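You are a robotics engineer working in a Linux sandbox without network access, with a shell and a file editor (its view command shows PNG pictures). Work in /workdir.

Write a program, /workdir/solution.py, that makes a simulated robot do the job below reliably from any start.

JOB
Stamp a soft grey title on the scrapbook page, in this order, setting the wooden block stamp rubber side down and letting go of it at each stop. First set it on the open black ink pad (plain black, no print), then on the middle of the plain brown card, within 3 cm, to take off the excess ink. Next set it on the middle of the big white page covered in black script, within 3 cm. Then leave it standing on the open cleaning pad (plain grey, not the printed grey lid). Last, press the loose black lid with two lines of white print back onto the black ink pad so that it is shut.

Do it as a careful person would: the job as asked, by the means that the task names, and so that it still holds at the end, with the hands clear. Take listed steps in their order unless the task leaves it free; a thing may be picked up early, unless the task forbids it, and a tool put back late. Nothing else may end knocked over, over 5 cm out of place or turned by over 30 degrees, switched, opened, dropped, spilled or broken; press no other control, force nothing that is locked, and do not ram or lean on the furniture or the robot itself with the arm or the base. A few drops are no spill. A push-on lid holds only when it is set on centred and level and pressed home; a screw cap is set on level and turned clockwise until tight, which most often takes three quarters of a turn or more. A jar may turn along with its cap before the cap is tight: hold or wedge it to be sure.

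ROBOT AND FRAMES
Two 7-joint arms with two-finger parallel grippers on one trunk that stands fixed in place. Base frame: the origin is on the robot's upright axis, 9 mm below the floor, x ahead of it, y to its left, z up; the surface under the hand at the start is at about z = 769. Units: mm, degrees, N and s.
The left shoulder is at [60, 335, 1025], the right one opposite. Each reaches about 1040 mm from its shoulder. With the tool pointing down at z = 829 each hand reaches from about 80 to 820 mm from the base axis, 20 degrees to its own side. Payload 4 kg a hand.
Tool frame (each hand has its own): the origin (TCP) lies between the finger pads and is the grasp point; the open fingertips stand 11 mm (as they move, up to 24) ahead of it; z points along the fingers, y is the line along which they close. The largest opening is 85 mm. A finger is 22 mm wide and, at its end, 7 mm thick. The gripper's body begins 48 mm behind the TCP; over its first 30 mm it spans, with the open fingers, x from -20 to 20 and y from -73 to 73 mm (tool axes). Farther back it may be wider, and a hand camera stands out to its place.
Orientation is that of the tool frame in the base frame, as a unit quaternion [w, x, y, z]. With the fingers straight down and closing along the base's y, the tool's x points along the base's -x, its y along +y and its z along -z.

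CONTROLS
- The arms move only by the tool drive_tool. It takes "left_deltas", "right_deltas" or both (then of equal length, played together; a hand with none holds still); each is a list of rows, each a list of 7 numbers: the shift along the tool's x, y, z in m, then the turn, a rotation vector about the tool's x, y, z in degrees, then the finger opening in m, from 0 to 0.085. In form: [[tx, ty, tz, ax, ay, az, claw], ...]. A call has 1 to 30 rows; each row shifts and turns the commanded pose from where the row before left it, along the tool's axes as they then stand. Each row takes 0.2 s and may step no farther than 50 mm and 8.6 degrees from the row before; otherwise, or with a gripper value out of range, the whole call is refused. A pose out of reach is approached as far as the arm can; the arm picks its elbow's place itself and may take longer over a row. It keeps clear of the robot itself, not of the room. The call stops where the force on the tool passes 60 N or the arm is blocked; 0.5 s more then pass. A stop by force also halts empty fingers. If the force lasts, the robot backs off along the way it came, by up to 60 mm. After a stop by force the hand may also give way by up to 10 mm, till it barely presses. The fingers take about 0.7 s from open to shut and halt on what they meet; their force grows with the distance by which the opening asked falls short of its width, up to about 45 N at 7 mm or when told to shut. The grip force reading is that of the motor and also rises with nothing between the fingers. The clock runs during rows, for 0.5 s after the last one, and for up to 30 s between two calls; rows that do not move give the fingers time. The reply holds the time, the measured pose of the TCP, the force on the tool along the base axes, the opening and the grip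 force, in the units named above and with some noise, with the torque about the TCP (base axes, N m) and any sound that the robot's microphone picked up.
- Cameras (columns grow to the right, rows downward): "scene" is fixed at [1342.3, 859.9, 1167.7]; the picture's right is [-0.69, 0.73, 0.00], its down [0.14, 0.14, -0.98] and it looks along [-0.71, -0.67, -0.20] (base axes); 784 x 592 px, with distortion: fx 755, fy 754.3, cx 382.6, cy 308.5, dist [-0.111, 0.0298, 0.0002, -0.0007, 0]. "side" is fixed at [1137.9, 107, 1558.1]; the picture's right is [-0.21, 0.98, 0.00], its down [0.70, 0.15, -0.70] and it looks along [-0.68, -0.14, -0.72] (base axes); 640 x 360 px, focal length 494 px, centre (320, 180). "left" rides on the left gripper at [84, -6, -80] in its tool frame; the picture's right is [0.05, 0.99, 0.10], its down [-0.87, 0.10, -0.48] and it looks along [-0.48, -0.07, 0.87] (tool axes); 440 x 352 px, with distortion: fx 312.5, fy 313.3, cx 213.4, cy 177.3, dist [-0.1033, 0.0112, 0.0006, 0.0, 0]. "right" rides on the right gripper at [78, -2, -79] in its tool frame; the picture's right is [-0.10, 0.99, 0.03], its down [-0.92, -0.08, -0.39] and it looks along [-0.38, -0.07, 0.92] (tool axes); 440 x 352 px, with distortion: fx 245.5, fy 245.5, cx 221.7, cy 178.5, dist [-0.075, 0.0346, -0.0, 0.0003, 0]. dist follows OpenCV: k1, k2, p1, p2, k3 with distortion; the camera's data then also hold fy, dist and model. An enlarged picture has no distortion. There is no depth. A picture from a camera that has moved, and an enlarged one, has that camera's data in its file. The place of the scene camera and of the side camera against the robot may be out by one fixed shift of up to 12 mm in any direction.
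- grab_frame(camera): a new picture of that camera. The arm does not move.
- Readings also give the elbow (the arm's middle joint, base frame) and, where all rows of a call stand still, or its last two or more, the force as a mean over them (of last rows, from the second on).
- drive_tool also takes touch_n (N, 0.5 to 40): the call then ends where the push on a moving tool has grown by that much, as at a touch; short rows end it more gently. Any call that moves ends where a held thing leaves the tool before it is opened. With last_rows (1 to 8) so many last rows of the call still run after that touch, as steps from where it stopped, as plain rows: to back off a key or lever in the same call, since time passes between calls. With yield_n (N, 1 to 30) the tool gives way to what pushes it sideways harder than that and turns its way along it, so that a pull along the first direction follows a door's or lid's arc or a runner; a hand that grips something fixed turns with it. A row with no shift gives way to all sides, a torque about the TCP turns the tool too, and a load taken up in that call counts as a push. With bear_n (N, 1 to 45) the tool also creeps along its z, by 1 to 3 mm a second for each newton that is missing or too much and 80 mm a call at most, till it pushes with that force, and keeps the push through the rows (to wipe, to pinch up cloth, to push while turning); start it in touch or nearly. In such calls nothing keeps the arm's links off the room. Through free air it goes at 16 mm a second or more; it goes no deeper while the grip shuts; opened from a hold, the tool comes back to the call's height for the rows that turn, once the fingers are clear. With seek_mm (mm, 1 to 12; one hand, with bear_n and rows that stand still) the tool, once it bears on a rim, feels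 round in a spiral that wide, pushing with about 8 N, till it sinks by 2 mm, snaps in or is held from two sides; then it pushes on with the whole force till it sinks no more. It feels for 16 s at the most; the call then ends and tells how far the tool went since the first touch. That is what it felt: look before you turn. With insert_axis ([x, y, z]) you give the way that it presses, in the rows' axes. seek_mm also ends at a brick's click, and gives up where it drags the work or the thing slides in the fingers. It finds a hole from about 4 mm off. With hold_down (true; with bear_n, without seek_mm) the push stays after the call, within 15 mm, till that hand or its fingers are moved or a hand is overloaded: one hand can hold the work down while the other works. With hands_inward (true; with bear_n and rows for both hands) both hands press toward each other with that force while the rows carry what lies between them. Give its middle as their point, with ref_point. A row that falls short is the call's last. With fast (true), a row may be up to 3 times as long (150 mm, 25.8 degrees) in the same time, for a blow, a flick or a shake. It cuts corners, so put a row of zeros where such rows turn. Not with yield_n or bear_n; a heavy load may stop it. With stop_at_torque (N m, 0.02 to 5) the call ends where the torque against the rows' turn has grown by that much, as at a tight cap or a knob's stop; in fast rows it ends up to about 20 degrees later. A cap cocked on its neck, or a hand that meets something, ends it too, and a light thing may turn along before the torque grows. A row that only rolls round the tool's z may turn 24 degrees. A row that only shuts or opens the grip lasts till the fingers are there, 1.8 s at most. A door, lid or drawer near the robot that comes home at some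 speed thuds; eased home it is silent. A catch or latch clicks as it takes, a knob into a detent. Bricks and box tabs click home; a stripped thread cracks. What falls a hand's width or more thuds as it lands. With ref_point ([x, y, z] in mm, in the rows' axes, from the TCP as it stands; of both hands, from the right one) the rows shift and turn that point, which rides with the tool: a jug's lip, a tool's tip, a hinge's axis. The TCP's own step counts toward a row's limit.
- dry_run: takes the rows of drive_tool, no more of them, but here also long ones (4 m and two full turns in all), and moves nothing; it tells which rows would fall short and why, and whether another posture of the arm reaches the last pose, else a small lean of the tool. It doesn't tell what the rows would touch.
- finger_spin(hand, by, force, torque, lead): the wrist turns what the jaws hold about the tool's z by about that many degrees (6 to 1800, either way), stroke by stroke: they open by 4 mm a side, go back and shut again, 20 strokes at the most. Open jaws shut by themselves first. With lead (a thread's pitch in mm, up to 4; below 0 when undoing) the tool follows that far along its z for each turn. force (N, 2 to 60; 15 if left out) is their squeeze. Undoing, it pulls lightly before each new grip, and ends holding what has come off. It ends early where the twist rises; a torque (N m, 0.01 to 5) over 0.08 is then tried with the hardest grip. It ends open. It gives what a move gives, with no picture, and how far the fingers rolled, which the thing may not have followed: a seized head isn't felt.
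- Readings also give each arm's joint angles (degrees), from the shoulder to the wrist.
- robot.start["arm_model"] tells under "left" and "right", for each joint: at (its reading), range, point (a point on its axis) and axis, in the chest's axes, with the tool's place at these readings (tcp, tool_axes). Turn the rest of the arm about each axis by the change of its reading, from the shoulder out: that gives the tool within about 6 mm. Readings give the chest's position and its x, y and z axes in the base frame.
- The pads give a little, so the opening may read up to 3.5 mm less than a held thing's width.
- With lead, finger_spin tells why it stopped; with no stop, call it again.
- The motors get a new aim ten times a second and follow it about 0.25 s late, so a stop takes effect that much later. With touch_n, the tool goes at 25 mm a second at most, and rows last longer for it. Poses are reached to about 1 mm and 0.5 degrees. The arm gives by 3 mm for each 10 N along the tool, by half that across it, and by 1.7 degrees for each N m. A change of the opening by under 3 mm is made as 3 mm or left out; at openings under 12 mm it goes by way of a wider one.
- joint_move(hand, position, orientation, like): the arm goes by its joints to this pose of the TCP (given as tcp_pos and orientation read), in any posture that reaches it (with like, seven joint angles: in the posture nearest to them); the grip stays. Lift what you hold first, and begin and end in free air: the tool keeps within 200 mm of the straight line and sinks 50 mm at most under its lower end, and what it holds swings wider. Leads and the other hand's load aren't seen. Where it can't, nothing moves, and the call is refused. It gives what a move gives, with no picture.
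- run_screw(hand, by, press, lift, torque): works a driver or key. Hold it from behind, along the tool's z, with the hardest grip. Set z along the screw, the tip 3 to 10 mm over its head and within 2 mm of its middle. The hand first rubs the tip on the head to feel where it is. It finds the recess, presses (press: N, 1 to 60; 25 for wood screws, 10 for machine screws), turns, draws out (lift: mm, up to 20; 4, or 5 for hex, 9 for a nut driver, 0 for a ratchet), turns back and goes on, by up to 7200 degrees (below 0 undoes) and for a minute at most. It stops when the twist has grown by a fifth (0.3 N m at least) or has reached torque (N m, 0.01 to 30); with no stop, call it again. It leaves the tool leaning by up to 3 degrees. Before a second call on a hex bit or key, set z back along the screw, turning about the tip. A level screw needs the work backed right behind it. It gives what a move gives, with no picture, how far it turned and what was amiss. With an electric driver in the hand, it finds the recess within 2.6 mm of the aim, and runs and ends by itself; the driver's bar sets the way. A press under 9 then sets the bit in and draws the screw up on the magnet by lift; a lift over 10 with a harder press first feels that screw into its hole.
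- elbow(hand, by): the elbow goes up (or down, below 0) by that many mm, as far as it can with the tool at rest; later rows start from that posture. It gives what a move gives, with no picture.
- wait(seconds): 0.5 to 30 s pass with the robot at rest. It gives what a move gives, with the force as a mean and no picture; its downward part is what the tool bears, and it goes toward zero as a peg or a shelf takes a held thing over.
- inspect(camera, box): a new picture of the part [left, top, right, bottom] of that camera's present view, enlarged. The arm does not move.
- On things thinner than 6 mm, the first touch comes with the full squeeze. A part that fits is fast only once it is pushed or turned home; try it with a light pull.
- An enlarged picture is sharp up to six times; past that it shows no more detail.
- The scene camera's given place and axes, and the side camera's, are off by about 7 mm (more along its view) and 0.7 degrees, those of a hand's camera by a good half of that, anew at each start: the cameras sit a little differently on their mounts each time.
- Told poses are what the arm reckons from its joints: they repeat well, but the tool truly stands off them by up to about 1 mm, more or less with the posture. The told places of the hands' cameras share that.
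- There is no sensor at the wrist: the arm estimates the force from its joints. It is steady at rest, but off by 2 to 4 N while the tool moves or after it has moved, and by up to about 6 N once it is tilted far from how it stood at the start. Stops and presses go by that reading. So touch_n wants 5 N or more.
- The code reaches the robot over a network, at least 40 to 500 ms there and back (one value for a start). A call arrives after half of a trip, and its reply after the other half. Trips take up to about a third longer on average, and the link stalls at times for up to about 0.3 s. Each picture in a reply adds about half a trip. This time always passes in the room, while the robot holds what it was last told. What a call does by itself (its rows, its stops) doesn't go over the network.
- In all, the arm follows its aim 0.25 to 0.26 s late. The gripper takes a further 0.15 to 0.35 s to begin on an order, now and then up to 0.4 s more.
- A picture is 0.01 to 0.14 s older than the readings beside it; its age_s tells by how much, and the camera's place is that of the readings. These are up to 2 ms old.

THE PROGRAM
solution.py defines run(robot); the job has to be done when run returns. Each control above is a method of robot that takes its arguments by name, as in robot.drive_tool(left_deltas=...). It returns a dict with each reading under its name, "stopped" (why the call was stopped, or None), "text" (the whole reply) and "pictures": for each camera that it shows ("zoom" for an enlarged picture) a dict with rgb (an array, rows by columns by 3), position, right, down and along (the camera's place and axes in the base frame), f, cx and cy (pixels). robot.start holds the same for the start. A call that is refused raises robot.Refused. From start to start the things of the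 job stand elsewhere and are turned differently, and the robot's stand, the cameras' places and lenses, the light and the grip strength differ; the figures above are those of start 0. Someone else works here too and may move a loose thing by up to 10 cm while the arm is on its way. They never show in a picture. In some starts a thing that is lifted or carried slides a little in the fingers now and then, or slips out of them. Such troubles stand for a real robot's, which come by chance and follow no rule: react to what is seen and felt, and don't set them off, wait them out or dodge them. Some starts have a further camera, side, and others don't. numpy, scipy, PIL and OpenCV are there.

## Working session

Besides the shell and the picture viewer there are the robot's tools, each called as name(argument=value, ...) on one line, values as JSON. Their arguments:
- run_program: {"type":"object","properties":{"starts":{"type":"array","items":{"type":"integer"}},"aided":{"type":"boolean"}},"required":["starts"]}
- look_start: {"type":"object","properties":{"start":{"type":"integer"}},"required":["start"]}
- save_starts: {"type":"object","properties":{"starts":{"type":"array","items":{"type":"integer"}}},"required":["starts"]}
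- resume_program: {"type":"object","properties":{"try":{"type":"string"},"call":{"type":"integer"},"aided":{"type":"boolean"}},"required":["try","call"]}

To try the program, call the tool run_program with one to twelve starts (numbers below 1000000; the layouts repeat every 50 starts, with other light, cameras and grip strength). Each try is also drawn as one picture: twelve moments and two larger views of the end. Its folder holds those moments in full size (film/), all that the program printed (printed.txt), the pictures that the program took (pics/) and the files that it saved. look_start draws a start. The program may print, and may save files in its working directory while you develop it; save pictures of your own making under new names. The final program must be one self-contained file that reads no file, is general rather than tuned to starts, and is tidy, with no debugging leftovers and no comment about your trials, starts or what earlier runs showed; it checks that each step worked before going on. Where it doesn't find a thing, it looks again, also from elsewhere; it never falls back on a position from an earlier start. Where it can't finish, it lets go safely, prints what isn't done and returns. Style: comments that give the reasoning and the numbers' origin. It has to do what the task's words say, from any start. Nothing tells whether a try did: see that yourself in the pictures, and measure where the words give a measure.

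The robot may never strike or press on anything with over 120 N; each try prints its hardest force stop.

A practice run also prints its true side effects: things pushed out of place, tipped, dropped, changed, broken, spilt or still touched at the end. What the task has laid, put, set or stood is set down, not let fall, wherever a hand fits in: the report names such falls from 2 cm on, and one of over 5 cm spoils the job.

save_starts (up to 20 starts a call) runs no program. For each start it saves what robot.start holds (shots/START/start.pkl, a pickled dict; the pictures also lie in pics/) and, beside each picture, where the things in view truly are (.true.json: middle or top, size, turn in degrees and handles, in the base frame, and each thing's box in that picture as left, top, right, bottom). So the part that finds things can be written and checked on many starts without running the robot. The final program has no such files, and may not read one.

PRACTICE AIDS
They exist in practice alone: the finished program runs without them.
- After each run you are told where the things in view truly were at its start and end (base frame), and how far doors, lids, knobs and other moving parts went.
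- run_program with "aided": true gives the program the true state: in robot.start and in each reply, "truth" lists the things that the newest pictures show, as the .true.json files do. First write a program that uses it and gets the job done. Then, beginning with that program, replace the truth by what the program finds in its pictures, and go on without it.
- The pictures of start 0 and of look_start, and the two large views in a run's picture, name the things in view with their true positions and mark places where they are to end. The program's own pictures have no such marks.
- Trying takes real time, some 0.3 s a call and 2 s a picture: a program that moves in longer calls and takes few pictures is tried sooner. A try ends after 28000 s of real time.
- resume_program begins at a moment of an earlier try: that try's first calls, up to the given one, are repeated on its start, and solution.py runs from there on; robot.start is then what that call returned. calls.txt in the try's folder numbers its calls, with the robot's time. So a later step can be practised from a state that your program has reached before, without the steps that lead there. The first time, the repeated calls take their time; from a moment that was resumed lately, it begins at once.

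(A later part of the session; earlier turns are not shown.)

View /workdir/pics/m_a.png

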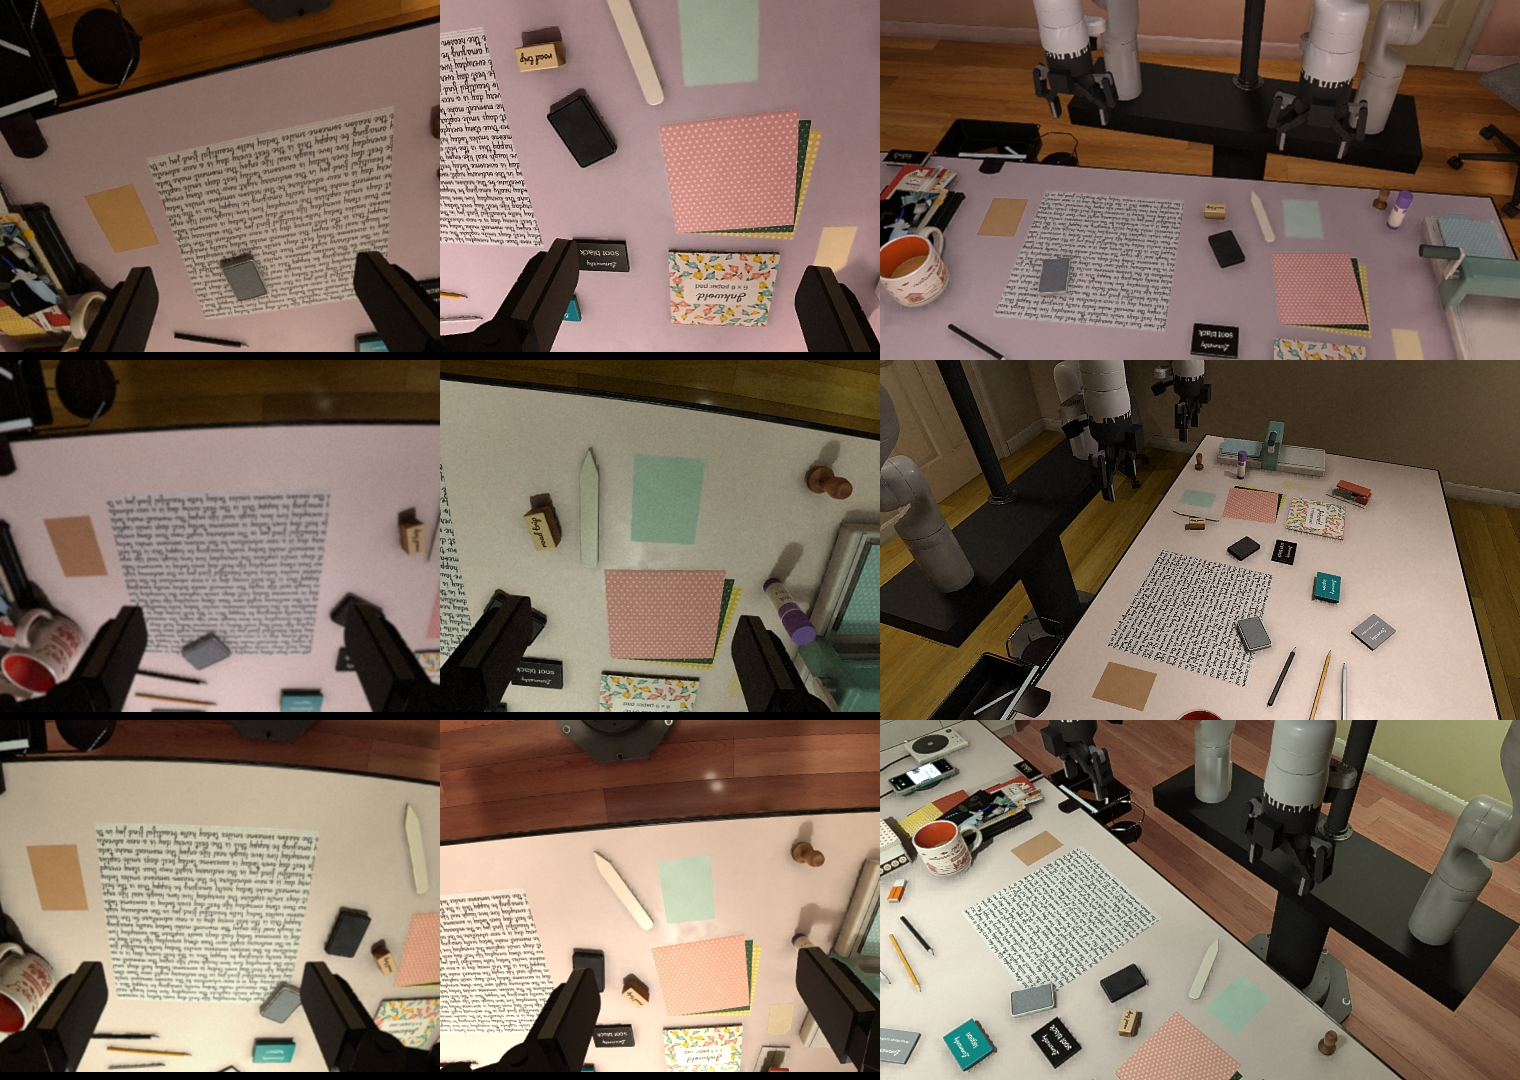

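```bash
cd /workdir; cat > mont.py <<'E'
import sys
from PIL import Image
ss=[int(a) for a in sys.argv[2:]]
W=Image.new('RGB',(2000,360*len(ss)))
for i,s in enumerate(ss):
    W.paste(Image.open(f'shots/{s}/pics/000_right.png'),(0,360*i));W.paste(Image.open(f'shots/{s}/pics/000_left.png'),(440,360*i));W.paste(Image.open(f'shots/{s}/pics/000_side.png'),(880,360*i));W.paste(Image.open(f'shots/{s}/pics/000_scene.png').resize((480,360)),(1520,360*i))
W.save(sys.argv[1])
E
python3 mont.py pics/m_a.png 14 26 11 24; python3 mont.py pics/m_b.png 17 13 19 21
python3 -c "
import json,glob
for s in (1,2,14,26):
  for f in sorted(glob.glob(f'shots/{s}/pics/*.true.json')):
    T=json.load(open(f))['things']; print(f,len(T),[(t['name'],t['centre']) for t in T])
"
```

```text
shots/1/pics/000_left.true.json 16 [('road trip stamp', [585.0, 20.0, 779.0]), ('black ink pad', [729.0, -30.0, 772.0]), ('kraft card', [599.0, -466.0, 766.0]), ('script scrapbook page', [670.0, -248.0, 766.0]), ('stamp cleaning pad', [808.0, -281.0, 772.0]), ('mint card', [543.0, 155.0, 766.0]), ('paper burnisher', [565.0, 69.0, 769.0]), ('glue stick cap', [641.0, 309.0, 845.0]), ('ink dauber', [495.0, 320.0, 794.0]), ('glue stick', [641.0, 309.0, 806.0]), ('pink dotted paper', [707.0, 172.0, 767.0]), ('green sprig paper', [713.0, 180.0, 766.0]), ('yellow check paper', [719.0, 188.0, 766.0]), ('embossing crank', [723.0, 345.0, 889.0]), ("embossing folder's lid", [611.0, 443.0, 804.0]), ('embossing folder', [614.0, 444.0, 799.0])]
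shots/1/pics/000_right.true.json 16 [('road trip stamp', [585.0, 20.0, 779.0]), ('black ink pad', [729.0, -30.0, 772.0]), ('kraft card', [599.0, -466.0, 766.0]), ('script scrapbook page', [670.0, -248.0, 766.0]), ('stamp cleaning pad', [808.0, -281.0, 772.0]), ('mint card', [543.0, 155.0, 766.0]), ('paper burnisher', [565.0, 69.0, 769.0]), ('glue stick cap', [641.0, 309.0, 845.0]), ('ink dauber', [495.0, 320.0, 794.0]), ('glue stick', [641.0, 309.0, 806.0]), ('pink dotted paper', [707.0, 172.0, 767.0]), ('green sprig paper', [713.0, 180.0, 766.0]), ('yellow check paper', [719.0, 188.0, 766.0]), ('embossing crank', [723.0, 345.0, 889.0]), ("embossing folder's lid", [611.0, 443.0, 804.0]), ('embossing folder', [614.0, 444.0, 799.0])]
shots/1/pics/000_scene.true.json 16 [('road trip stamp', [585.0, 20.0, 779.0]), ('black ink pad', [729.0, -30.0, 772.0]), ('kraft card', [599.0, -466.0, 766.0]), ('script scrapbook page', [670.0, -248.0, 766.0]), ('stamp cleaning pad', [808.0, -281.0, 772.0]), ('mint card', [543.0, 155.0, 766.0]), ('paper burnisher', [565.0, 69.0, 769.0]), ('glue stick cap', [641.0, 309.0, 845.0]), ('ink dauber', [495.0, 320.0, 794.0]), ('glue stick', [641.0, 309.0, 806.0]), ('pink dotted paper', [707.0, 172.0, 767.0]), ('green sprig paper', [713.0, 180.0, 766.0]), ('yellow check paper', [719.0, 188.0, 766.0]), ('embossing crank', [723.0, 345.0, 889.0]), ("embossing folder's lid", [611.0, 443.0, 804.0]), ('embossing folder', [614.0, 444.0, 799.0])]
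shots/1/pics/000_side.true.json 16 [('road trip stamp', [585.0, 20.0, 779.0]), ('black ink pad', [729.0, -30.0, 772.0]), ('kraft card', [599.0, -466.0, 766.0]), ('script scrapbook page', [670.0, -248.0, 766.0]), ('stamp cleaning pad', [808.0, -281.0, 772.0]), ('mint card', [543.0, 155.0, 766.0]), ('paper burnisher', [565.0, 69.0, 769.0]), ('glue stick cap', [641.0, 309.0, 845.0]), ('ink dauber', [495.0, 320.0, 794.0]), ('glue stick', [641.0, 309.0, 806.0]), ('pink dotted paper', [707.0, 172.0, 767.0]), ('green sprig paper', [713.0, 180.0, 766.0]), ('yellow check paper', [719.0, 188.0, 766.0]), ('embossing crank', [723.0, 345.0, 889.0]), ("embossing folder's lid", [611.0, 443.0, 804.0]), ('embossing folder', [614.0, 444.0, 799.0])]
shots/2/pics/000_left.true.json 16 [('road trip stamp', [674.0, 66.0, 781.0]), ('black ink pad', [626.0, -8.0, 774.0]), ('kraft card', [537.0, -450.0, 768.0]), ('script scrapbook page', [614.0, -234.0, 768.0]), ('stamp cleaning pad', [769.0, -97.0, 774.0]), ('mint card', [500.0, 172.0, 768.0]), ('paper burnisher', [489.0, 76.0, 771.0]), ('ink dauber', [456.0, 338.0, 796.0]), ('glue stick cap', [604.0, 347.0, 847.0]), ('embossing crank', [645.0, 367.0, 891.0]), ('glue stick', [604.0, 347.0, 808.0]), ('pink dotted paper', [663.0, 185.0, 769.0]), ('green sprig paper', [670.0, 192.0, 768.0]), ('yellow check paper', [676.0, 200.0, 768.0]), ("embossing folder's lid", [563.0, 493.0, 806.0]), ('long white offcut', [354.0, -540.0, 766.0])]
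shots/2/pics/000_right.true.json 16 [('road trip stamp', [674.0, 66.0, 781.0]), ('black ink pad', [626.0, -8.0, 774.0]), ('kraft card', [537.0, -450.0, 768.0]), ('script scrapbook page', [614.0, -234.0, 768.0]), ('stamp cleaning pad', [769.0, -97.0, 774.0]), ('mint card', [500.0, 172.0, 768.0]), ('paper burnisher', [489.0, 76.0, 771.0]), ('ink dauber', [456.0, 338.0, 796.0]), ('glue stick cap', [604.0, 347.0, 847.0]), ('embossing crank', [645.0, 367.0, 891.0]), ('glue stick', [604.0, 347.0, 808.0]), ('pink dotted paper', [663.0, 185.0, 769.0]), ('green sprig paper', [670.0, 192.0, 768.0]), ('yellow check paper', [676.0, 200.0, 768.0]), ("embossing folder's lid", [563.0, 493.0, 806.0]), ('long white offcut', [354.0, -540.0, 766.0])]
shots/2/pics/000_scene.true.json 16 [('road trip stamp', [674.0, 66.0, 781.0]), ('black ink pad', [626.0, -8.0, 774.0]), ('kraft card', [537.0, -450.0, 768.0]), ('script scrapbook page', [614.0, -234.0, 768.0]), ('stamp cleaning pad', [769.0, -97.0, 774.0]), ('mint card', [500.0, 172.0, 768.0]), ('paper burnisher', [489.0, 76.0, 771.0]), ('ink dauber', [456.0, 338.0, 796.0]), ('glue stick cap', [604.0, 347.0, 847.0]), ('embossing crank', [645.0, 367.0, 891.0]), ('glue stick', [604.0, 347.0, 808.0]), ('pink dotted paper', [663.0, 185.0, 769.0]), ('green sprig paper', [670.0, 192.0, 768.0]), ('yellow check paper', [676.0, 200.0, 768.0]), ("embossing folder's lid", [563.0, 493.0, 806.0]), ('long white offcut', [354.0, -540.0, 766.0])]
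shots/2/pics/000_side.true.json 16 [('road trip stamp', [674.0, 66.0, 781.0]), ('black ink pad', [626.0, -8.0, 774.0]), ('kraft card', [537.0, -450.0, 768.0]), ('script scrapbook page', [614.0, -234.0, 768.0]), ('stamp cleaning pad', [769.0, -97.0, 774.0]), ('mint card', [500.0, 172.0, 768.0]), ('paper burnisher', [489.0, 76.0, 771.0]), ('ink dauber', [456.0, 338.0, 796.0]), ('glue stick cap', [604.0, 347.0, 847.0]), ('embossing crank', [645.0, 367.0, 891.0]), ('glue stick', [604.0, 347.0, 808.0]), ('pink dotted paper', [663.0, 185.0, 769.0]), ('green sprig paper', [670.0, 192.0, 768.0]), ('yellow check paper', [676.0, 200.0, 768.0]), ("embossing folder's lid", [563.0, 493.0, 806.0]), ('long white offcut', [354.0, -540.0, 766.0])]
shots/14/pics/000_left.true.json 16 [('road trip stamp', [917.0, -16.0, 782.0]), ('black ink pad', [778.0, 40.0, 775.0]), ('kraft card', [929.0, 458.0, 769.0]), ('script scrapbook page', [844.0, 246.0, 769.0]), ('stamp cleaning pad', [417.0, 96.0, 775.0]), ('stamp cleaning pad lid', [479.0, 218.0, 773.0]), ('teal ink pad lid', [559.0, 119.0, 780.0]), ('teal ink pad', [559.0, 119.0, 775.0]), ("paper pad's cover", [590.0, -154.0, 775.0]), ('stylus', [488.0, 341.0, 773.0]), ('teal dotted pad sheet', [589.0, -154.0, 773.0]), ('blue check pad sheet', [589.0, -154.0, 772.0]), ('paper pad', [588.0, -153.0, 772.0]), ('yellow leaf pad sheet', [589.0, -154.0, 772.0]), ('brown sprig pad sheet', [589.0, -154.0, 772.0]), ('coral striped pad sheet', [589.0, -154.0, 771.0])]
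shots/14/pics/000_right.true.json 16 [('road trip stamp', [917.0, -16.0, 782.0]), ('black ink pad', [778.0, 40.0, 775.0]), ('kraft card', [929.0, 458.0, 769.0]), ('script scrapbook page', [844.0, 246.0, 769.0]), ('stamp cleaning pad', [417.0, 96.0, 775.0]), ('stamp cleaning pad lid', [479.0, 218.0, 773.0]), ('teal ink pad lid', [559.0, 119.0, 780.0]), ('teal ink pad', [559.0, 119.0, 775.0]), ("paper pad's cover", [590.0, -154.0, 775.0]), ('stylus', [488.0, 341.0, 773.0]), ('teal dotted pad sheet', [589.0, -154.0, 773.0]), ('blue check pad sheet', [589.0, -154.0, 772.0]), ('paper pad', [588.0, -153.0, 772.0]), ('yellow leaf pad sheet', [589.0, -154.0, 772.0]), ('brown sprig pad sheet', [589.0, -154.0, 772.0]), ('coral striped pad sheet', [589.0, -154.0, 771.0])]
shots/14/pics/000_scene.true.json 16 [('road trip stamp', [917.0, -16.0, 782.0]), ('black ink pad', [778.0, 40.0, 775.0]), ('kraft card', [929.0, 458.0, 769.0]), ('script scrapbook page', [844.0, 246.0, 769.0]), ('stamp cleaning pad', [417.0, 96.0, 775.0]), ('stamp cleaning pad lid', [479.0, 218.0, 773.0]), ('teal ink pad lid', [559.0, 119.0, 780.0]), ('teal ink pad', [559.0, 119.0, 775.0]), ("paper pad's cover", [590.0, -154.0, 775.0]), ('stylus', [488.0, 341.0, 773.0]), ('teal dotted pad sheet', [589.0, -154.0, 773.0]), ('blue check pad sheet', [589.0, -154.0, 772.0]), ('paper pad', [588.0, -153.0, 772.0]), ('yellow leaf pad sheet', [589.0, -154.0, 772.0]), ('brown sprig pad sheet', [589.0, -154.0, 772.0]), ('coral striped pad sheet', [589.0, -154.0, 771.0])]
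shots/14/pics/000_side.true.json 16 [('road trip stamp', [917.0, -16.0, 782.0]), ('black ink pad', [778.0, 40.0, 775.0]), ('kraft card', [929.0, 458.0, 769.0]), ('script scrapbook page', [844.0, 246.0, 769.0]), ('stamp cleaning pad', [417.0, 96.0, 775.0]), ('stamp cleaning pad lid', [479.0, 218.0, 773.0]), ('teal ink pad lid', [559.0, 119.0, 780.0]), ('teal ink pad', [559.0, 119.0, 775.0]), ("paper pad's cover", [590.0, -154.0, 775.0]), ('stylus', [488.0, 341.0, 773.0]), ('teal dotted pad sheet', [589.0, -154.0, 773.0]), ('blue check pad sheet', [589.0, -154.0, 772.0]), ('paper pad', [588.0, -153.0, 772.0]), ('yellow leaf pad sheet', [589.0, -154.0, 772.0]), ('brown sprig pad sheet', [589.0, -154.0, 772.0]), ('coral striped pad sheet', [589.0, -154.0, 771.0])]
shots/26/pics/000_left.true.json 16 [('road trip stamp', [648.0, -17.0, 781.0]), ('black ink pad', [647.0, 63.0, 774.0]), ('kraft card', [556.0, -427.0, 768.0]), ('script scrapbook page', [616.0, -205.0, 768.0]), ('stamp cleaning pad', [993.0, -278.0, 774.0]), ('glue stick cap', [464.0, 384.0, 848.0]), ('embossing crank', [699.0, 411.0, 891.0]), ('glue stick', [464.0, 384.0, 808.0]), ('green sprig paper', [636.0, 225.0, 769.0]), ('pink dotted paper', [630.0, 216.0, 769.0]), ('yellow check paper', [642.0, 233.0, 768.0]), ('ink dauber', [411.0, 353.0, 796.0]), ('mint card', [469.0, 190.0, 768.0]), ('blank gift tag', [736.0, 367.0, 768.0]), ("embossing folder's lid", [595.0, 519.0, 806.0]), ('embossing folder', [598.0, 519.0, 801.0])]
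shots/26/pics/000_right.true.json 16 [('road trip stamp', [648.0, -17.0, 781.0]), ('black ink pad', [647.0, 63.0, 774.0]), ('kraft card', [556.0, -427.0, 768.0]), ('script scrapbook page', [616.0, -205.0, 768.0]), ('stamp cleaning pad', [993.0, -278.0, 774.0]), ('glue stick cap', [464.0, 384.0, 848.0]), ('embossing crank', [699.0, 411.0, 891.0]), ('glue stick', [464.0, 384.0, 808.0]), ('green sprig paper', [636.0, 225.0, 769.0]), ('pink dotted paper', [630.0, 216.0, 769.0]), ('yellow check paper', [642.0, 233.0, 768.0]), ('ink dauber', [411.0, 353.0, 796.0]), ('mint card', [469.0, 190.0, 768.0]), ('blank gift tag', [736.0, 367.0, 768.0]), ("embossing folder's lid", [595.0, 519.0, 806.0]), ('embossing folder', [598.0, 519.0, 801.0])]
shots/26/pics/000_scene.true.json 16 [('road trip stamp', [648.0, -17.0, 781.0]), ('black ink pad', [647.0, 63.0, 774.0]), ('kraft card', [556.0, -427.0, 768.0]), ('script scrapbook page', [616.0, -205.0, 768.0]), ('stamp cleaning pad', [993.0, -278.0, 774.0]), ('glue stick cap', [464.0, 384.0, 848.0]), ('embossing crank', [699.0, 411.0, 891.0]), ('glue stick', [464.0, 384.0, 808.0]), ('green sprig paper', [636.0, 225.0, 769.0]), ('pink dotted paper', [630.0, 216.0, 769.0]), ('yellow check paper', [642.0, 233.0, 768.0]), ('ink dauber', [411.0, 353.0, 796.0]), ('mint card', [469.0, 190.0, 768.0]), ('blank gift tag', [736.0, 367.0, 768.0]), ("embossing folder's lid", [595.0, 519.0, 806.0]), ('embossing folder', [598.0, 519.0, 801.0])]
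shots/26/pics/000_side.true.json 16 [('road trip stamp', [648.0, -17.0, 781.0]), ('black ink pad', [647.0, 63.0, 774.0]), ('kraft card', [556.0, -427.0, 768.0]), ('script scrapbook page', [616.0, -205.0, 768.0]), ('stamp cleaning pad', [993.0, -278.0, 774.0]), ('glue stick cap', [464.0, 384.0, 848.0]), ('embossing crank', [699.0, 411.0, 891.0]), ('glue stick', [464.0, 384.0, 808.0]), ('green sprig paper', [636.0, 225.0, 769.0]), ('pink dotted paper', [630.0, 216.0, 769.0]), ('yellow check paper', [642.0, 233.0, 768.0]), ('ink dauber', [411.0, 353.0, 796.0]), ('mint card', [469.0, 190.0, 768.0]), ('blank gift tag', [736.0, 367.0, 768.0]), ("embossing folder's lid", [595.0, 519.0, 806.0]), ('embossing folder', [598.0, 519.0, 801.0])]
```

View /workdir/pics/m_a.png

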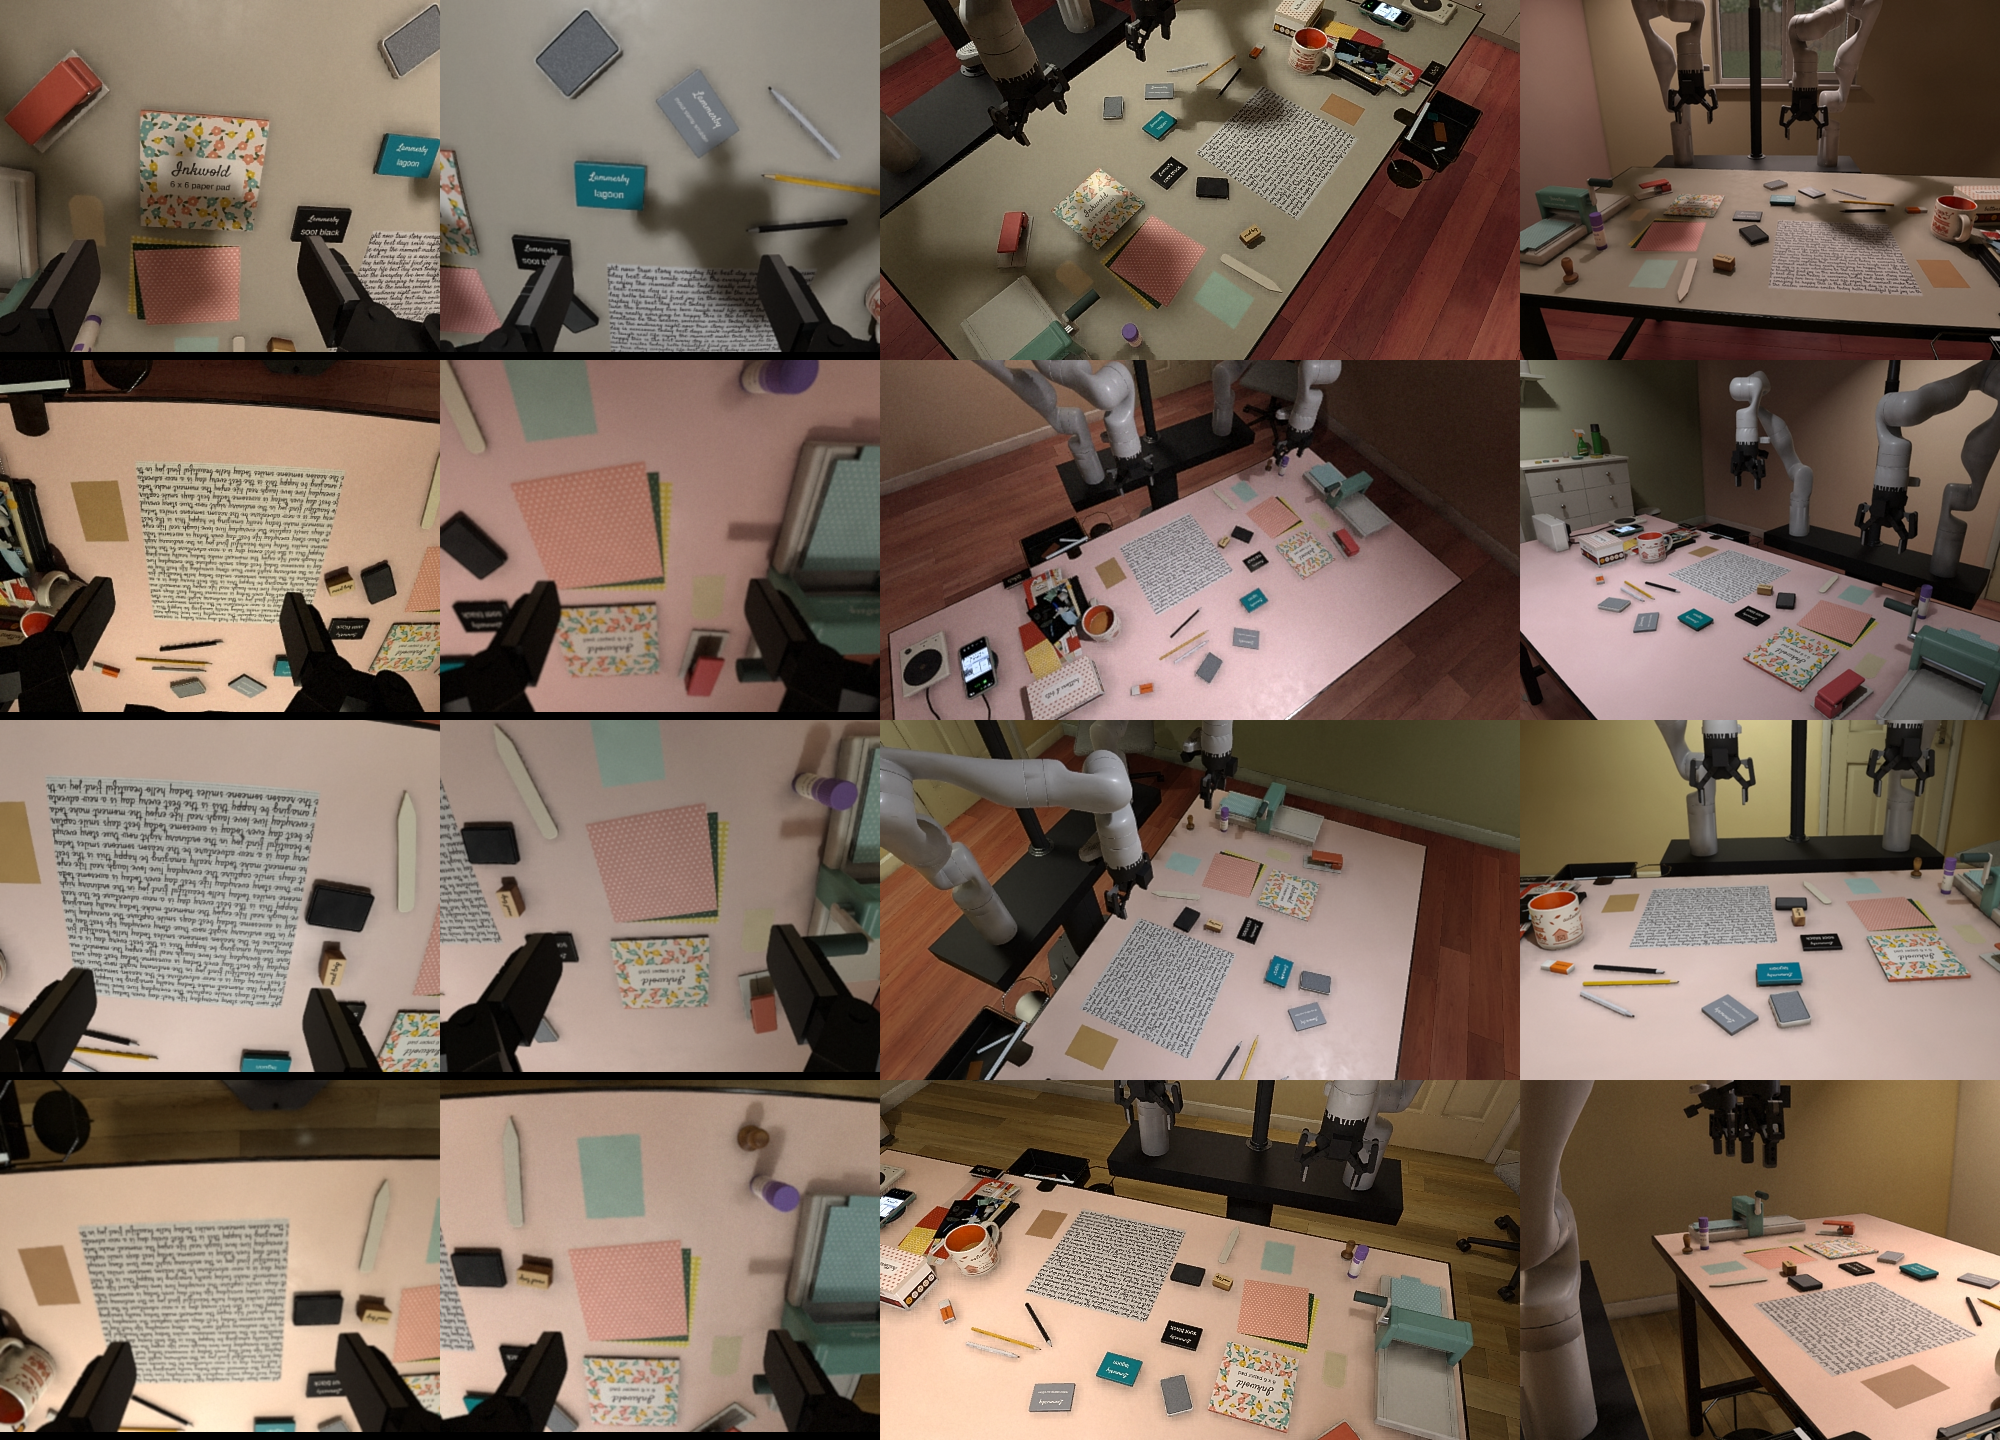

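View /workdir/pics/m_b.png

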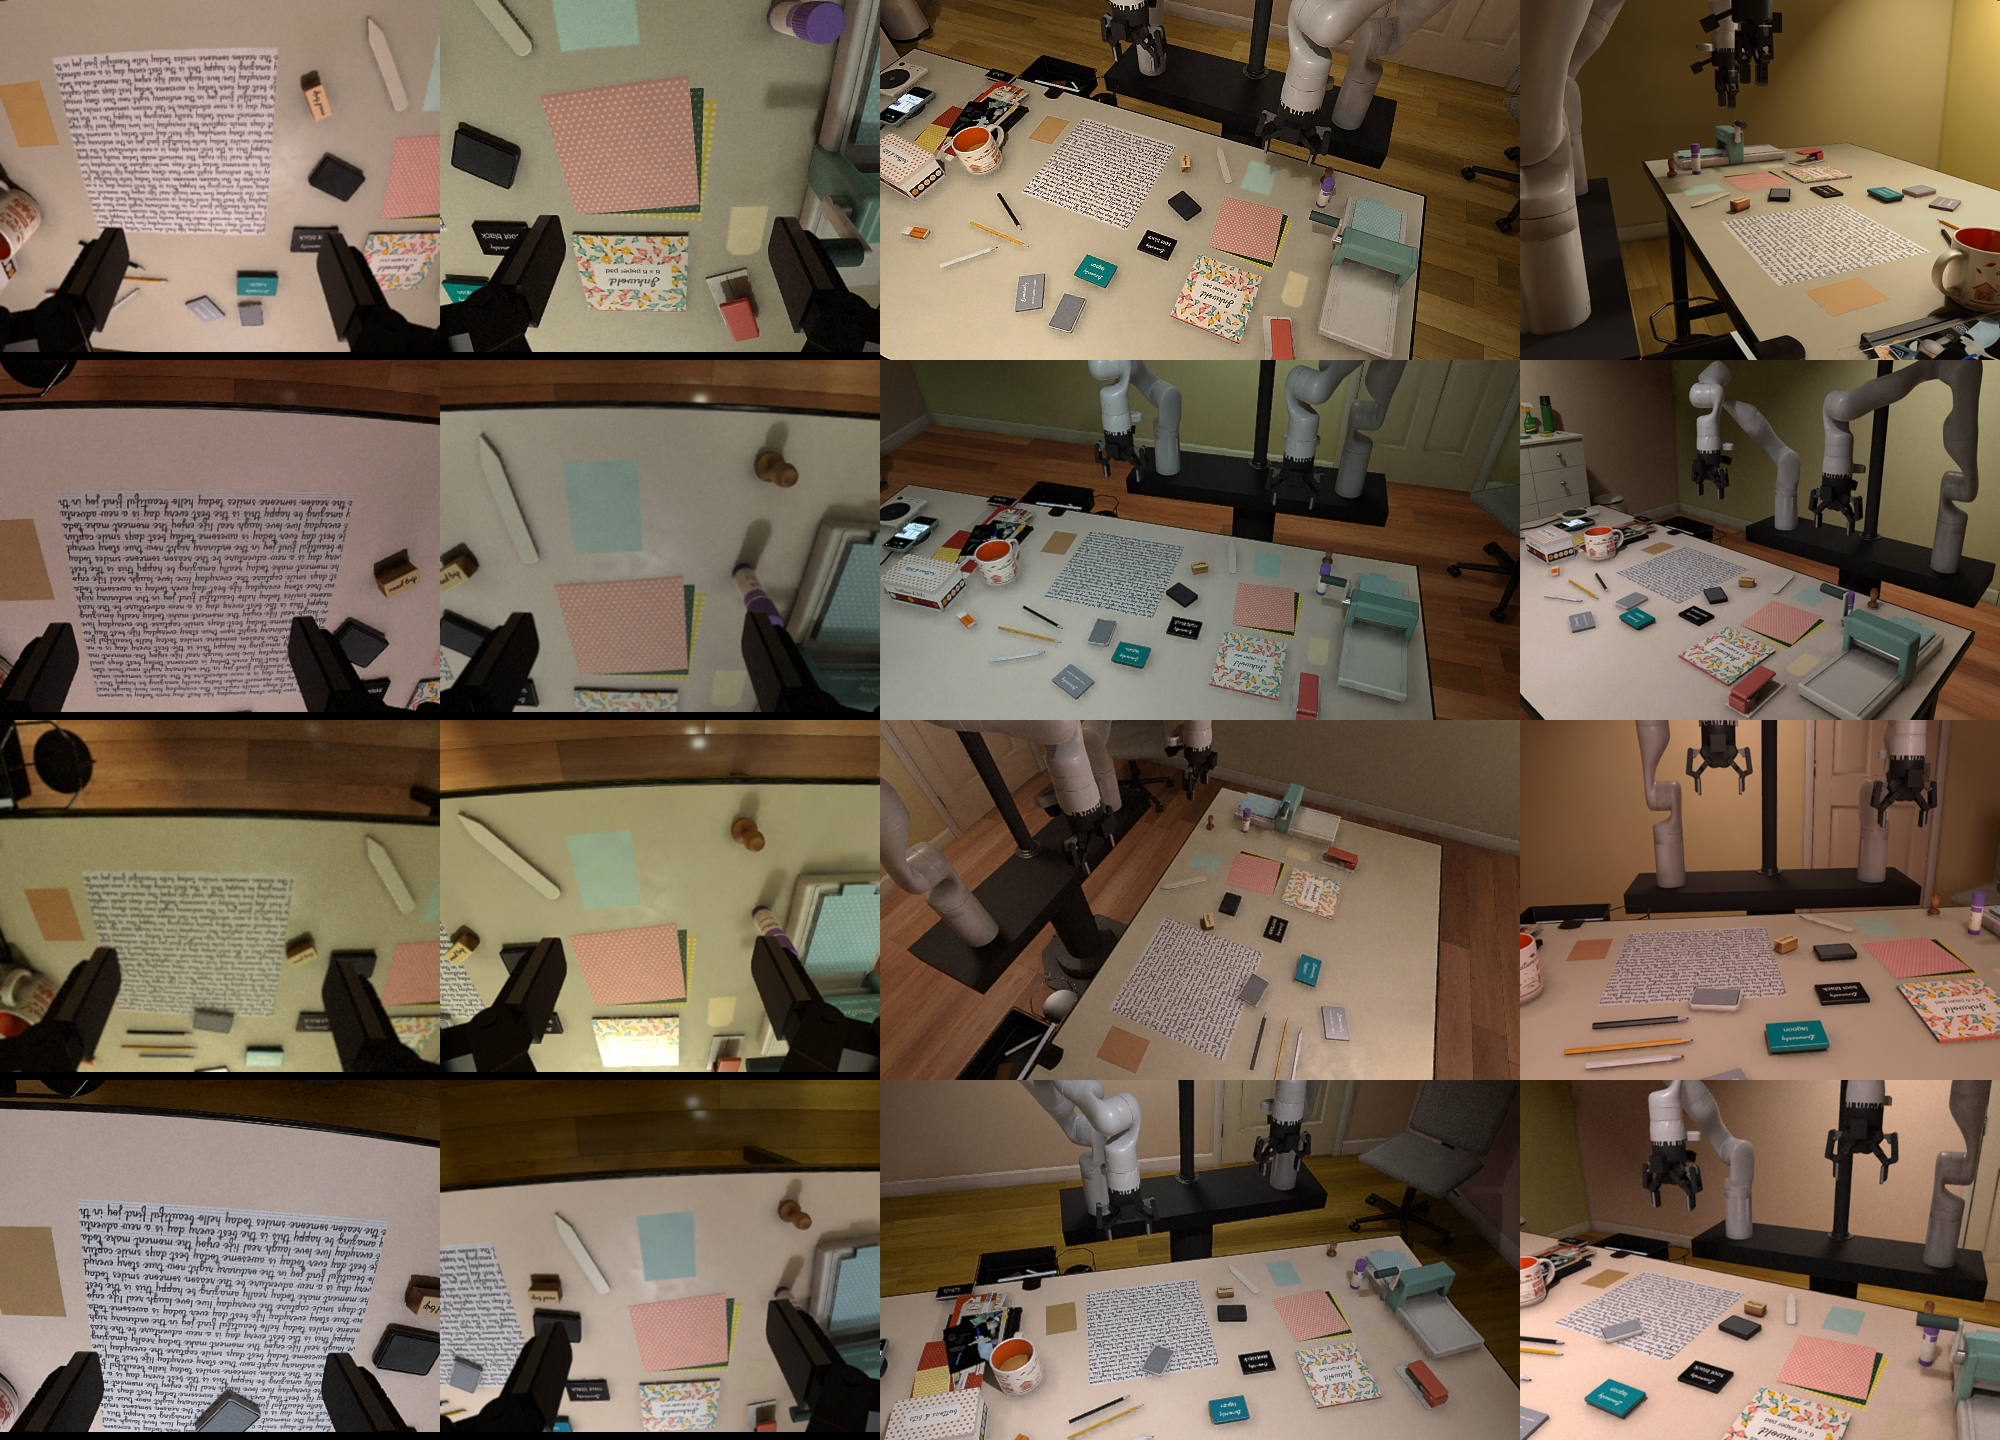

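```bash
cd /workdir; cat > solution.py <<'E'
import numpy as np, pickle, time
from scipy.spatial.transform import Rotation as Rot
def quat(R):
    x,y,z,w=Rot.from_matrix(R).as_quat(); return [w,x,y,z]
def frame(yaw,tilt):
    # tool x outward along yaw, fingers leaning outward by tilt
    return Rot.from_euler('z',yaw,degrees=True).as_matrix()@Rot.from_euler('y',-tilt,degrees=True).as_matrix()@np.diag([1,-1,-1.])
def show(n,r):
    print('##',n,{k:(v['rgb'].shape,{a:b for a,b in v.items() if a!='rgb'}) for k,v in r.get('pictures',{}).items()},[k for k in r]); print(r['text'])
def run(robot):
    r=robot.joint_move(hand='right',position=[640,-100,1050],orientation=quat(frame(0,25)),like=[-20,20,0,80,0,60,0]); show('jm',r)
    r=robot.grab_frame(camera='right'); show('grab',r)
    r=robot.inspect(camera='right',box=[0,0,440,352]); show('insp',r)
    r=robot.inspect(camera='right',box=[60,150,170,260]); show('insp',r)
    r=robot.inspect(camera='scene',box=[200,360,420,480]); show('insp',r)
    r=robot.dry_run(right_deltas=[[0.1,0,0,0,0,0,0.085],[0.3,0,0,0,0,0,0.085]]); show('dry',r)
    r=robot.drive_tool(right_deltas=[[0.0,0,0.03,0,0,0,0.05]]*3); show('drive',r)
E
```

```text
(no output)
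```

run_program(starts=[0])

```text
start 0: the program ran to its end; ended at 11 s after 7 calls; force stops 0; side effects: none; picture: runs/003_start0/film.png
truly, at the start (base frame, mm): road trip stamp middle [480.0, 4.0, 782.0], turned -81.0 degrees; black ink pad middle [564.0, 43.0, 775.0], turned 32.0 degrees; kraft card middle [577.0, -426.0, 769.0], its own corners [[521.0, -396.0, 769.0], [533.0, -471.0, 769.0], [633.0, -455.0, 769.0], [621.0, -380.0, 769.0]], 100% lying open; script scrapbook page middle [622.0, -201.0, 769.0], its own corners [[453.0, -67.0, 769.0], [488.0, -370.0, 769.0], [791.0, -334.0, 769.0], [755.0, -32.0, 769.0]], 100% lying open; stamp cleaning pad middle [694.0, -259.0, 775.0], turned -164.0 degrees; paper burnisher middle [461.0, 99.0, 772.0], turned 24.0 degrees; mint card middle [449.0, 184.0, 769.0], its own corners [[392.0, 213.0, 769.0], [405.0, 138.0, 769.0], [505.0, 155.0, 769.0], [493.0, 230.0, 769.0]], 100% lying open; pink dotted paper middle [609.0, 221.0, 770.0], its own corners [[518.0, 279.0, 770.0], [550.0, 130.0, 770.0], [699.0, 163.0, 770.0], [667.0, 312.0, 770.0]], 100% lying open; green sprig paper middle [614.0, 229.0, 770.0], its own corners [[528.0, 295.0, 770.0], [548.0, 144.0, 769.0], [699.0, 164.0, 770.0], [680.0, 315.0, 770.0]], 100% lying open; glue stick cap middle [428.0, 368.0, 849.0], turned -101.0 degrees; yellow check paper middle [619.0, 238.0, 769.0], its own corners [[540.0, 311.0, 769.0], [546.0, 159.0, 769.0], [698.0, 165.0, 769.0], [692.0, 317.0, 769.0]], 100% lying open; embossing crank middle [596.0, 409.0, 892.0], turned to 0.0 degrees (shut 0.0, open 1440.0); glue stick middle [428.0, 368.0, 809.0], turned -101.0 degrees; ink dauber middle [381.0, 342.0, 797.0], turned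 -84.0 degrees; black ink pad lid middle [755.0, 57.0, 773.0], turned -84.0 degrees; long white offcut middle [410.0, -541.0, 767.0], its own corners [[392.0, -464.0, 767.0], [419.0, -620.0, 767.0], [428.0, -618.0, 767.0], [401.0, -462.0, 767.0]], 100% lying open
truly, at the end (base frame, mm): road trip stamp middle [480.0, 4.0, 782.0], turned -81.0 degrees; black ink pad middle [564.0, 43.0, 775.0], turned 32.0 degrees; kraft card middle [577.0, -426.0, 769.0], its own corners [[521.0, -396.0, 769.0], [533.0, -471.0, 769.0], [633.0, -455.0, 769.0], [621.0, -380.0, 769.0]], 100% lying open; script scrapbook page middle [622.0, -201.0, 769.0], its own corners [[453.0, -67.0, 769.0], [488.0, -370.0, 769.0], [791.0, -334.0, 769.0], [755.0, -32.0, 769.0]], 100% lying open; stamp cleaning pad middle [694.0, -259.0, 775.0], turned -164.0 degrees; black ink pad lid middle [755.0, 57.0, 773.0], turned -84.0 degrees; paper burnisher middle [461.0, 99.0, 772.0], turned 24.0 degrees; mint card middle [449.0, 184.0, 769.0], its own corners [[392.0, 213.0, 769.0], [405.0, 138.0, 769.0], [505.0, 155.0, 769.0], [493.0, 230.0, 769.0]], 100% lying open; pink dotted paper middle [609.0, 221.0, 770.0], its own corners [[518.0, 279.0, 770.0], [550.0, 130.0, 770.0], [699.0, 163.0, 770.0], [667.0, 312.0, 770.0]], 100% lying open; teal ink pad lid middle [879.0, -25.0, 780.0], turned -84.0 degrees; green sprig paper middle [614.0, 229.0, 770.0], its own corners [[528.0, 295.0, 770.0], [548.0, 144.0, 769.0], [699.0, 164.0, 770.0], [680.0, 315.0, 770.0]], 100% lying open; glue stick cap middle [428.0, 368.0, 849.0], turned -101.0 degrees; yellow check paper middle [619.0, 238.0, 769.0], its own corners [[540.0, 311.0, 769.0], [546.0, 159.0, 769.0], [698.0, 165.0, 769.0], [692.0, 317.0, 769.0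]], 100% lying open; teal ink pad middle [879.0, -25.0, 775.0], turned -84.0 degrees; embossing crank middle [596.0, 409.0, 892.0], turned to 0.0 degrees (shut 0.0, open 1440.0); glue stick middle [428.0, 368.0, 809.0], turned -101.0 degrees
truly, parts that move: embossing crank turns from 0 (shut) to 1440 (open) degrees: 0 at the start, 0 to 0 on the way, 0 at the end
9939, -0.0716]), 'down': array([-0.9956,  0.0864, -0.0377]), 'along': array([ 0.0436,  0.0681, -0.9968]), 'f': 235.6, 'cx': 221.8, 'cy': 177.7, 'age_s': 0.034})} ['stopped', 'text', '0.96 times; it has an f, cx and cy of its own', 'pictures']
0.96 times; it has an f, cx and cy of its own
## insp {'zoom': ((351, 440, 3), {'position': array([ 677.1,  -98.7, 1154.2]), 'right': array([-0.0836, -0.9939, -0.0717]), 'down': array([-0.9956,  0.0864, -0.0378]), 'along': array([ 0.0437,  0.0681, -0.9968]), 'f': 758.3, 'cx': 558.2, 'cy': 90.4, 'age_s': 0.014})} ['stopped', 'text', '3.09 times; it has an f, cx and cy of its own', 'pictures']
3.09 times; it has an f, cx and cy of its own
## insp {'zoom': ((591, 784, 3), {'position': array([1342.3,  859.9, 1167.7]), 'right': array([-0.6884,  0.7254,  0.    ]), 'down': array([ 0.1431,  0.1358, -0.9804]), 'along': array([-0.7111, -0.6749, -0.1972]), 'f': 2662.3, 'cx': 651.0, 'cy': -101.6, 'age_s': 0.022})} ['stopped', 'text', '3.53 times; it has an f, cx and cy of its own', 'pictures']
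3.53 times; it has an f, cx and cy of its own
## dry {} ['stopped', 'text', 'right hand would fall short', 'pictures']
right hand would fall short: row 2 (row 2: joint 4 at its end (1 is at the shoulder); short by 242.0 mm and 0.0 degrees; no clear posture reaches the last pose from here)
## drive {} ['stopped', 'text', 'time', 'left_tcp_pos', 'left_orientation', 'left_force', 'left_ft_torque', 'left_width', 'left_grasp_force', 'left_joint angles', 'left_elbow', 'right_tcp_pos', 'right_orientation', 'right_force', 'right_ft_torque', 'right_width', 'right_grasp_force', 'right_joint angles', 'right_elbow', "right joints allow a turn about the tool's z of", 'chest position', 'chest axes', 'pictures']
time: 11.0
left_tcp_pos: [518.6, 163.3, 1028.5]
left_orientation: [0.0, -0.001, 1.0, 0.0]
left_force: [-0.4, -0.5, 0.1]
left_ft_torque: [0.12, -0.03, -0.01]
left_width: 85.2
left_grasp_force: 0.1
left_joint angles: [-3.6, 30.8, -40.3, 75.7, 19.6, 80.4, 144.1]
left_elbow: [271.0, 350.0, 1387.9]
right_tcp_pos: [677.8, -99.7, 968.9]
right_orientation: [-0.001, 0.976, -0.001, 0.217]
right_force: [-1.4, -1.3, 0.7]
right_ft_torque: [0.03, 0.02, 0.17]
right_width: 50.4
right_grasp_force: 0.2
right_joint angles: [17.5, 36.8, -13.7, 75.6, 26.1, 48.3, -41.1]
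right_elbow: [301.0, -260.1, 1363.1]
right joints allow a turn about the tool's z of: [190.0, -240.0]
chest position: [-0.0, 0.1, 1024.7]
chest axes: [[1.0, 0.0, 0.0], [0.0, 1.0, 0.0], [0.0, 0.0, 1.0]]
```

```bash
cd /workdir; ls -R runs/003_start0 | head -40; grep -E '^##|right_joint|right_tcp' runs/003_start0/printed.txt | cut -c1-200; cat runs/003_start0/calls.txt; cat > tile.py <<'E'
import sys
from PIL import Image
out=sys.argv[1]; nc=int(sys.argv[2]); ims=[Image.open(f).convert('RGB') for f in sys.argv[3:]]
w=max(i.width for i in ims);h=max(i.height for i in ims)
W=Image.new('RGB',(w*nc,h*((len(ims)+nc-1)//nc)))
for k,i in enumerate(ims): W.paste(i,(w*(k%nc),h*(k//nc)))
W.save(out)
E
python3 tile.py pics/t.png 3 $(ls runs/003_start0/pics/00[1-9]*.png | head -3)
```

```text
runs/003_start0:
calls.txt
film
film.png
pics
printed.txt
solution.py

runs/003_start0/film:
00_0s.png
01_0s.png
02_0s.png
03_9s.png
04_9s.png
05_9s.png
06_9s.png
07_9s.png
08_9s.png
09_11s.png
10_11s.png
11_11s.png

runs/003_start0/pics:
000_left.json
000_left.png
000_right.json
000_right.png
000_scene.json
000_scene.png
000_side.json
000_side.png
003_right.json
003_right.png
004_zoom.json
004_zoom.png
005_zoom.json
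005_zoom.png
006_zoom.json
006_zoom.png
## jm {} ['stopped', 'text', 'time', 'left_tcp_pos', 'left_orientation', 'left_force', 'left_ft_torque', 'left_width', 'left_grasp_force', 'left_joint angles', 'left_elbow', 'right_tcp_pos', 'right_or
right_tcp_pos: [640.3, -100.3, 1049.9]
right_joint angles: [17.4, 29.0, -16.2, 73.8, 23.9, 57.9, -39.4]
## grab {'right': ((352, 440, 3), {'position': array([ 677.1,  -98.6, 1154.1]), 'right': array([-0.0836, -0.9939, -0.0715]), 'down': array([-0.9956,  0.0864, -0.0377]), 'along': array([ 0.0436,  0.068
## insp {'zoom': ((351, 440, 3), {'position': array([ 677.1,  -98.6, 1154.2]), 'right': array([-0.0836, -0.9939, -0.0716]), 'down': array([-0.9956,  0.0864, -0.0377]), 'along': array([ 0.0436,  0.0681
## insp {'zoom': ((351, 440, 3), {'position': array([ 677.1,  -98.7, 1154.2]), 'right': array([-0.0836, -0.9939, -0.0717]), 'down': array([-0.9956,  0.0864, -0.0378]), 'along': array([ 0.0437,  0.0681
## insp {'zoom': ((591, 784, 3), {'position': array([1342.3,  859.9, 1167.7]), 'right': array([-0.6884,  0.7254,  0.    ]), 'down': array([ 0.1431,  0.1358, -0.9804]), 'along': array([-0.7111, -0.6749
## dry {} ['stopped', 'text', 'right hand would fall short', 'pictures']
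## drive {} ['stopped', 'text', 'time', 'left_tcp_pos', 'left_orientation', 'left_force', 'left_ft_torque', 'left_width', 'left_grasp_force', 'left_joint angles', 'left_elbow', 'right_tcp_pos', 'right
right_tcp_pos: [677.8, -99.7, 968.9]
right_joint angles: [17.5, 36.8, -13.7, 75.6, 26.1, 48.3, -41.1]
1 9.5 s joint_move
2 9.5 s grab_frame
3 9.6 s inspect
4 9.7 s inspect
5 9.8 s inspect
6 9.9 s dry_run
7 11.0 s drive_tool
```

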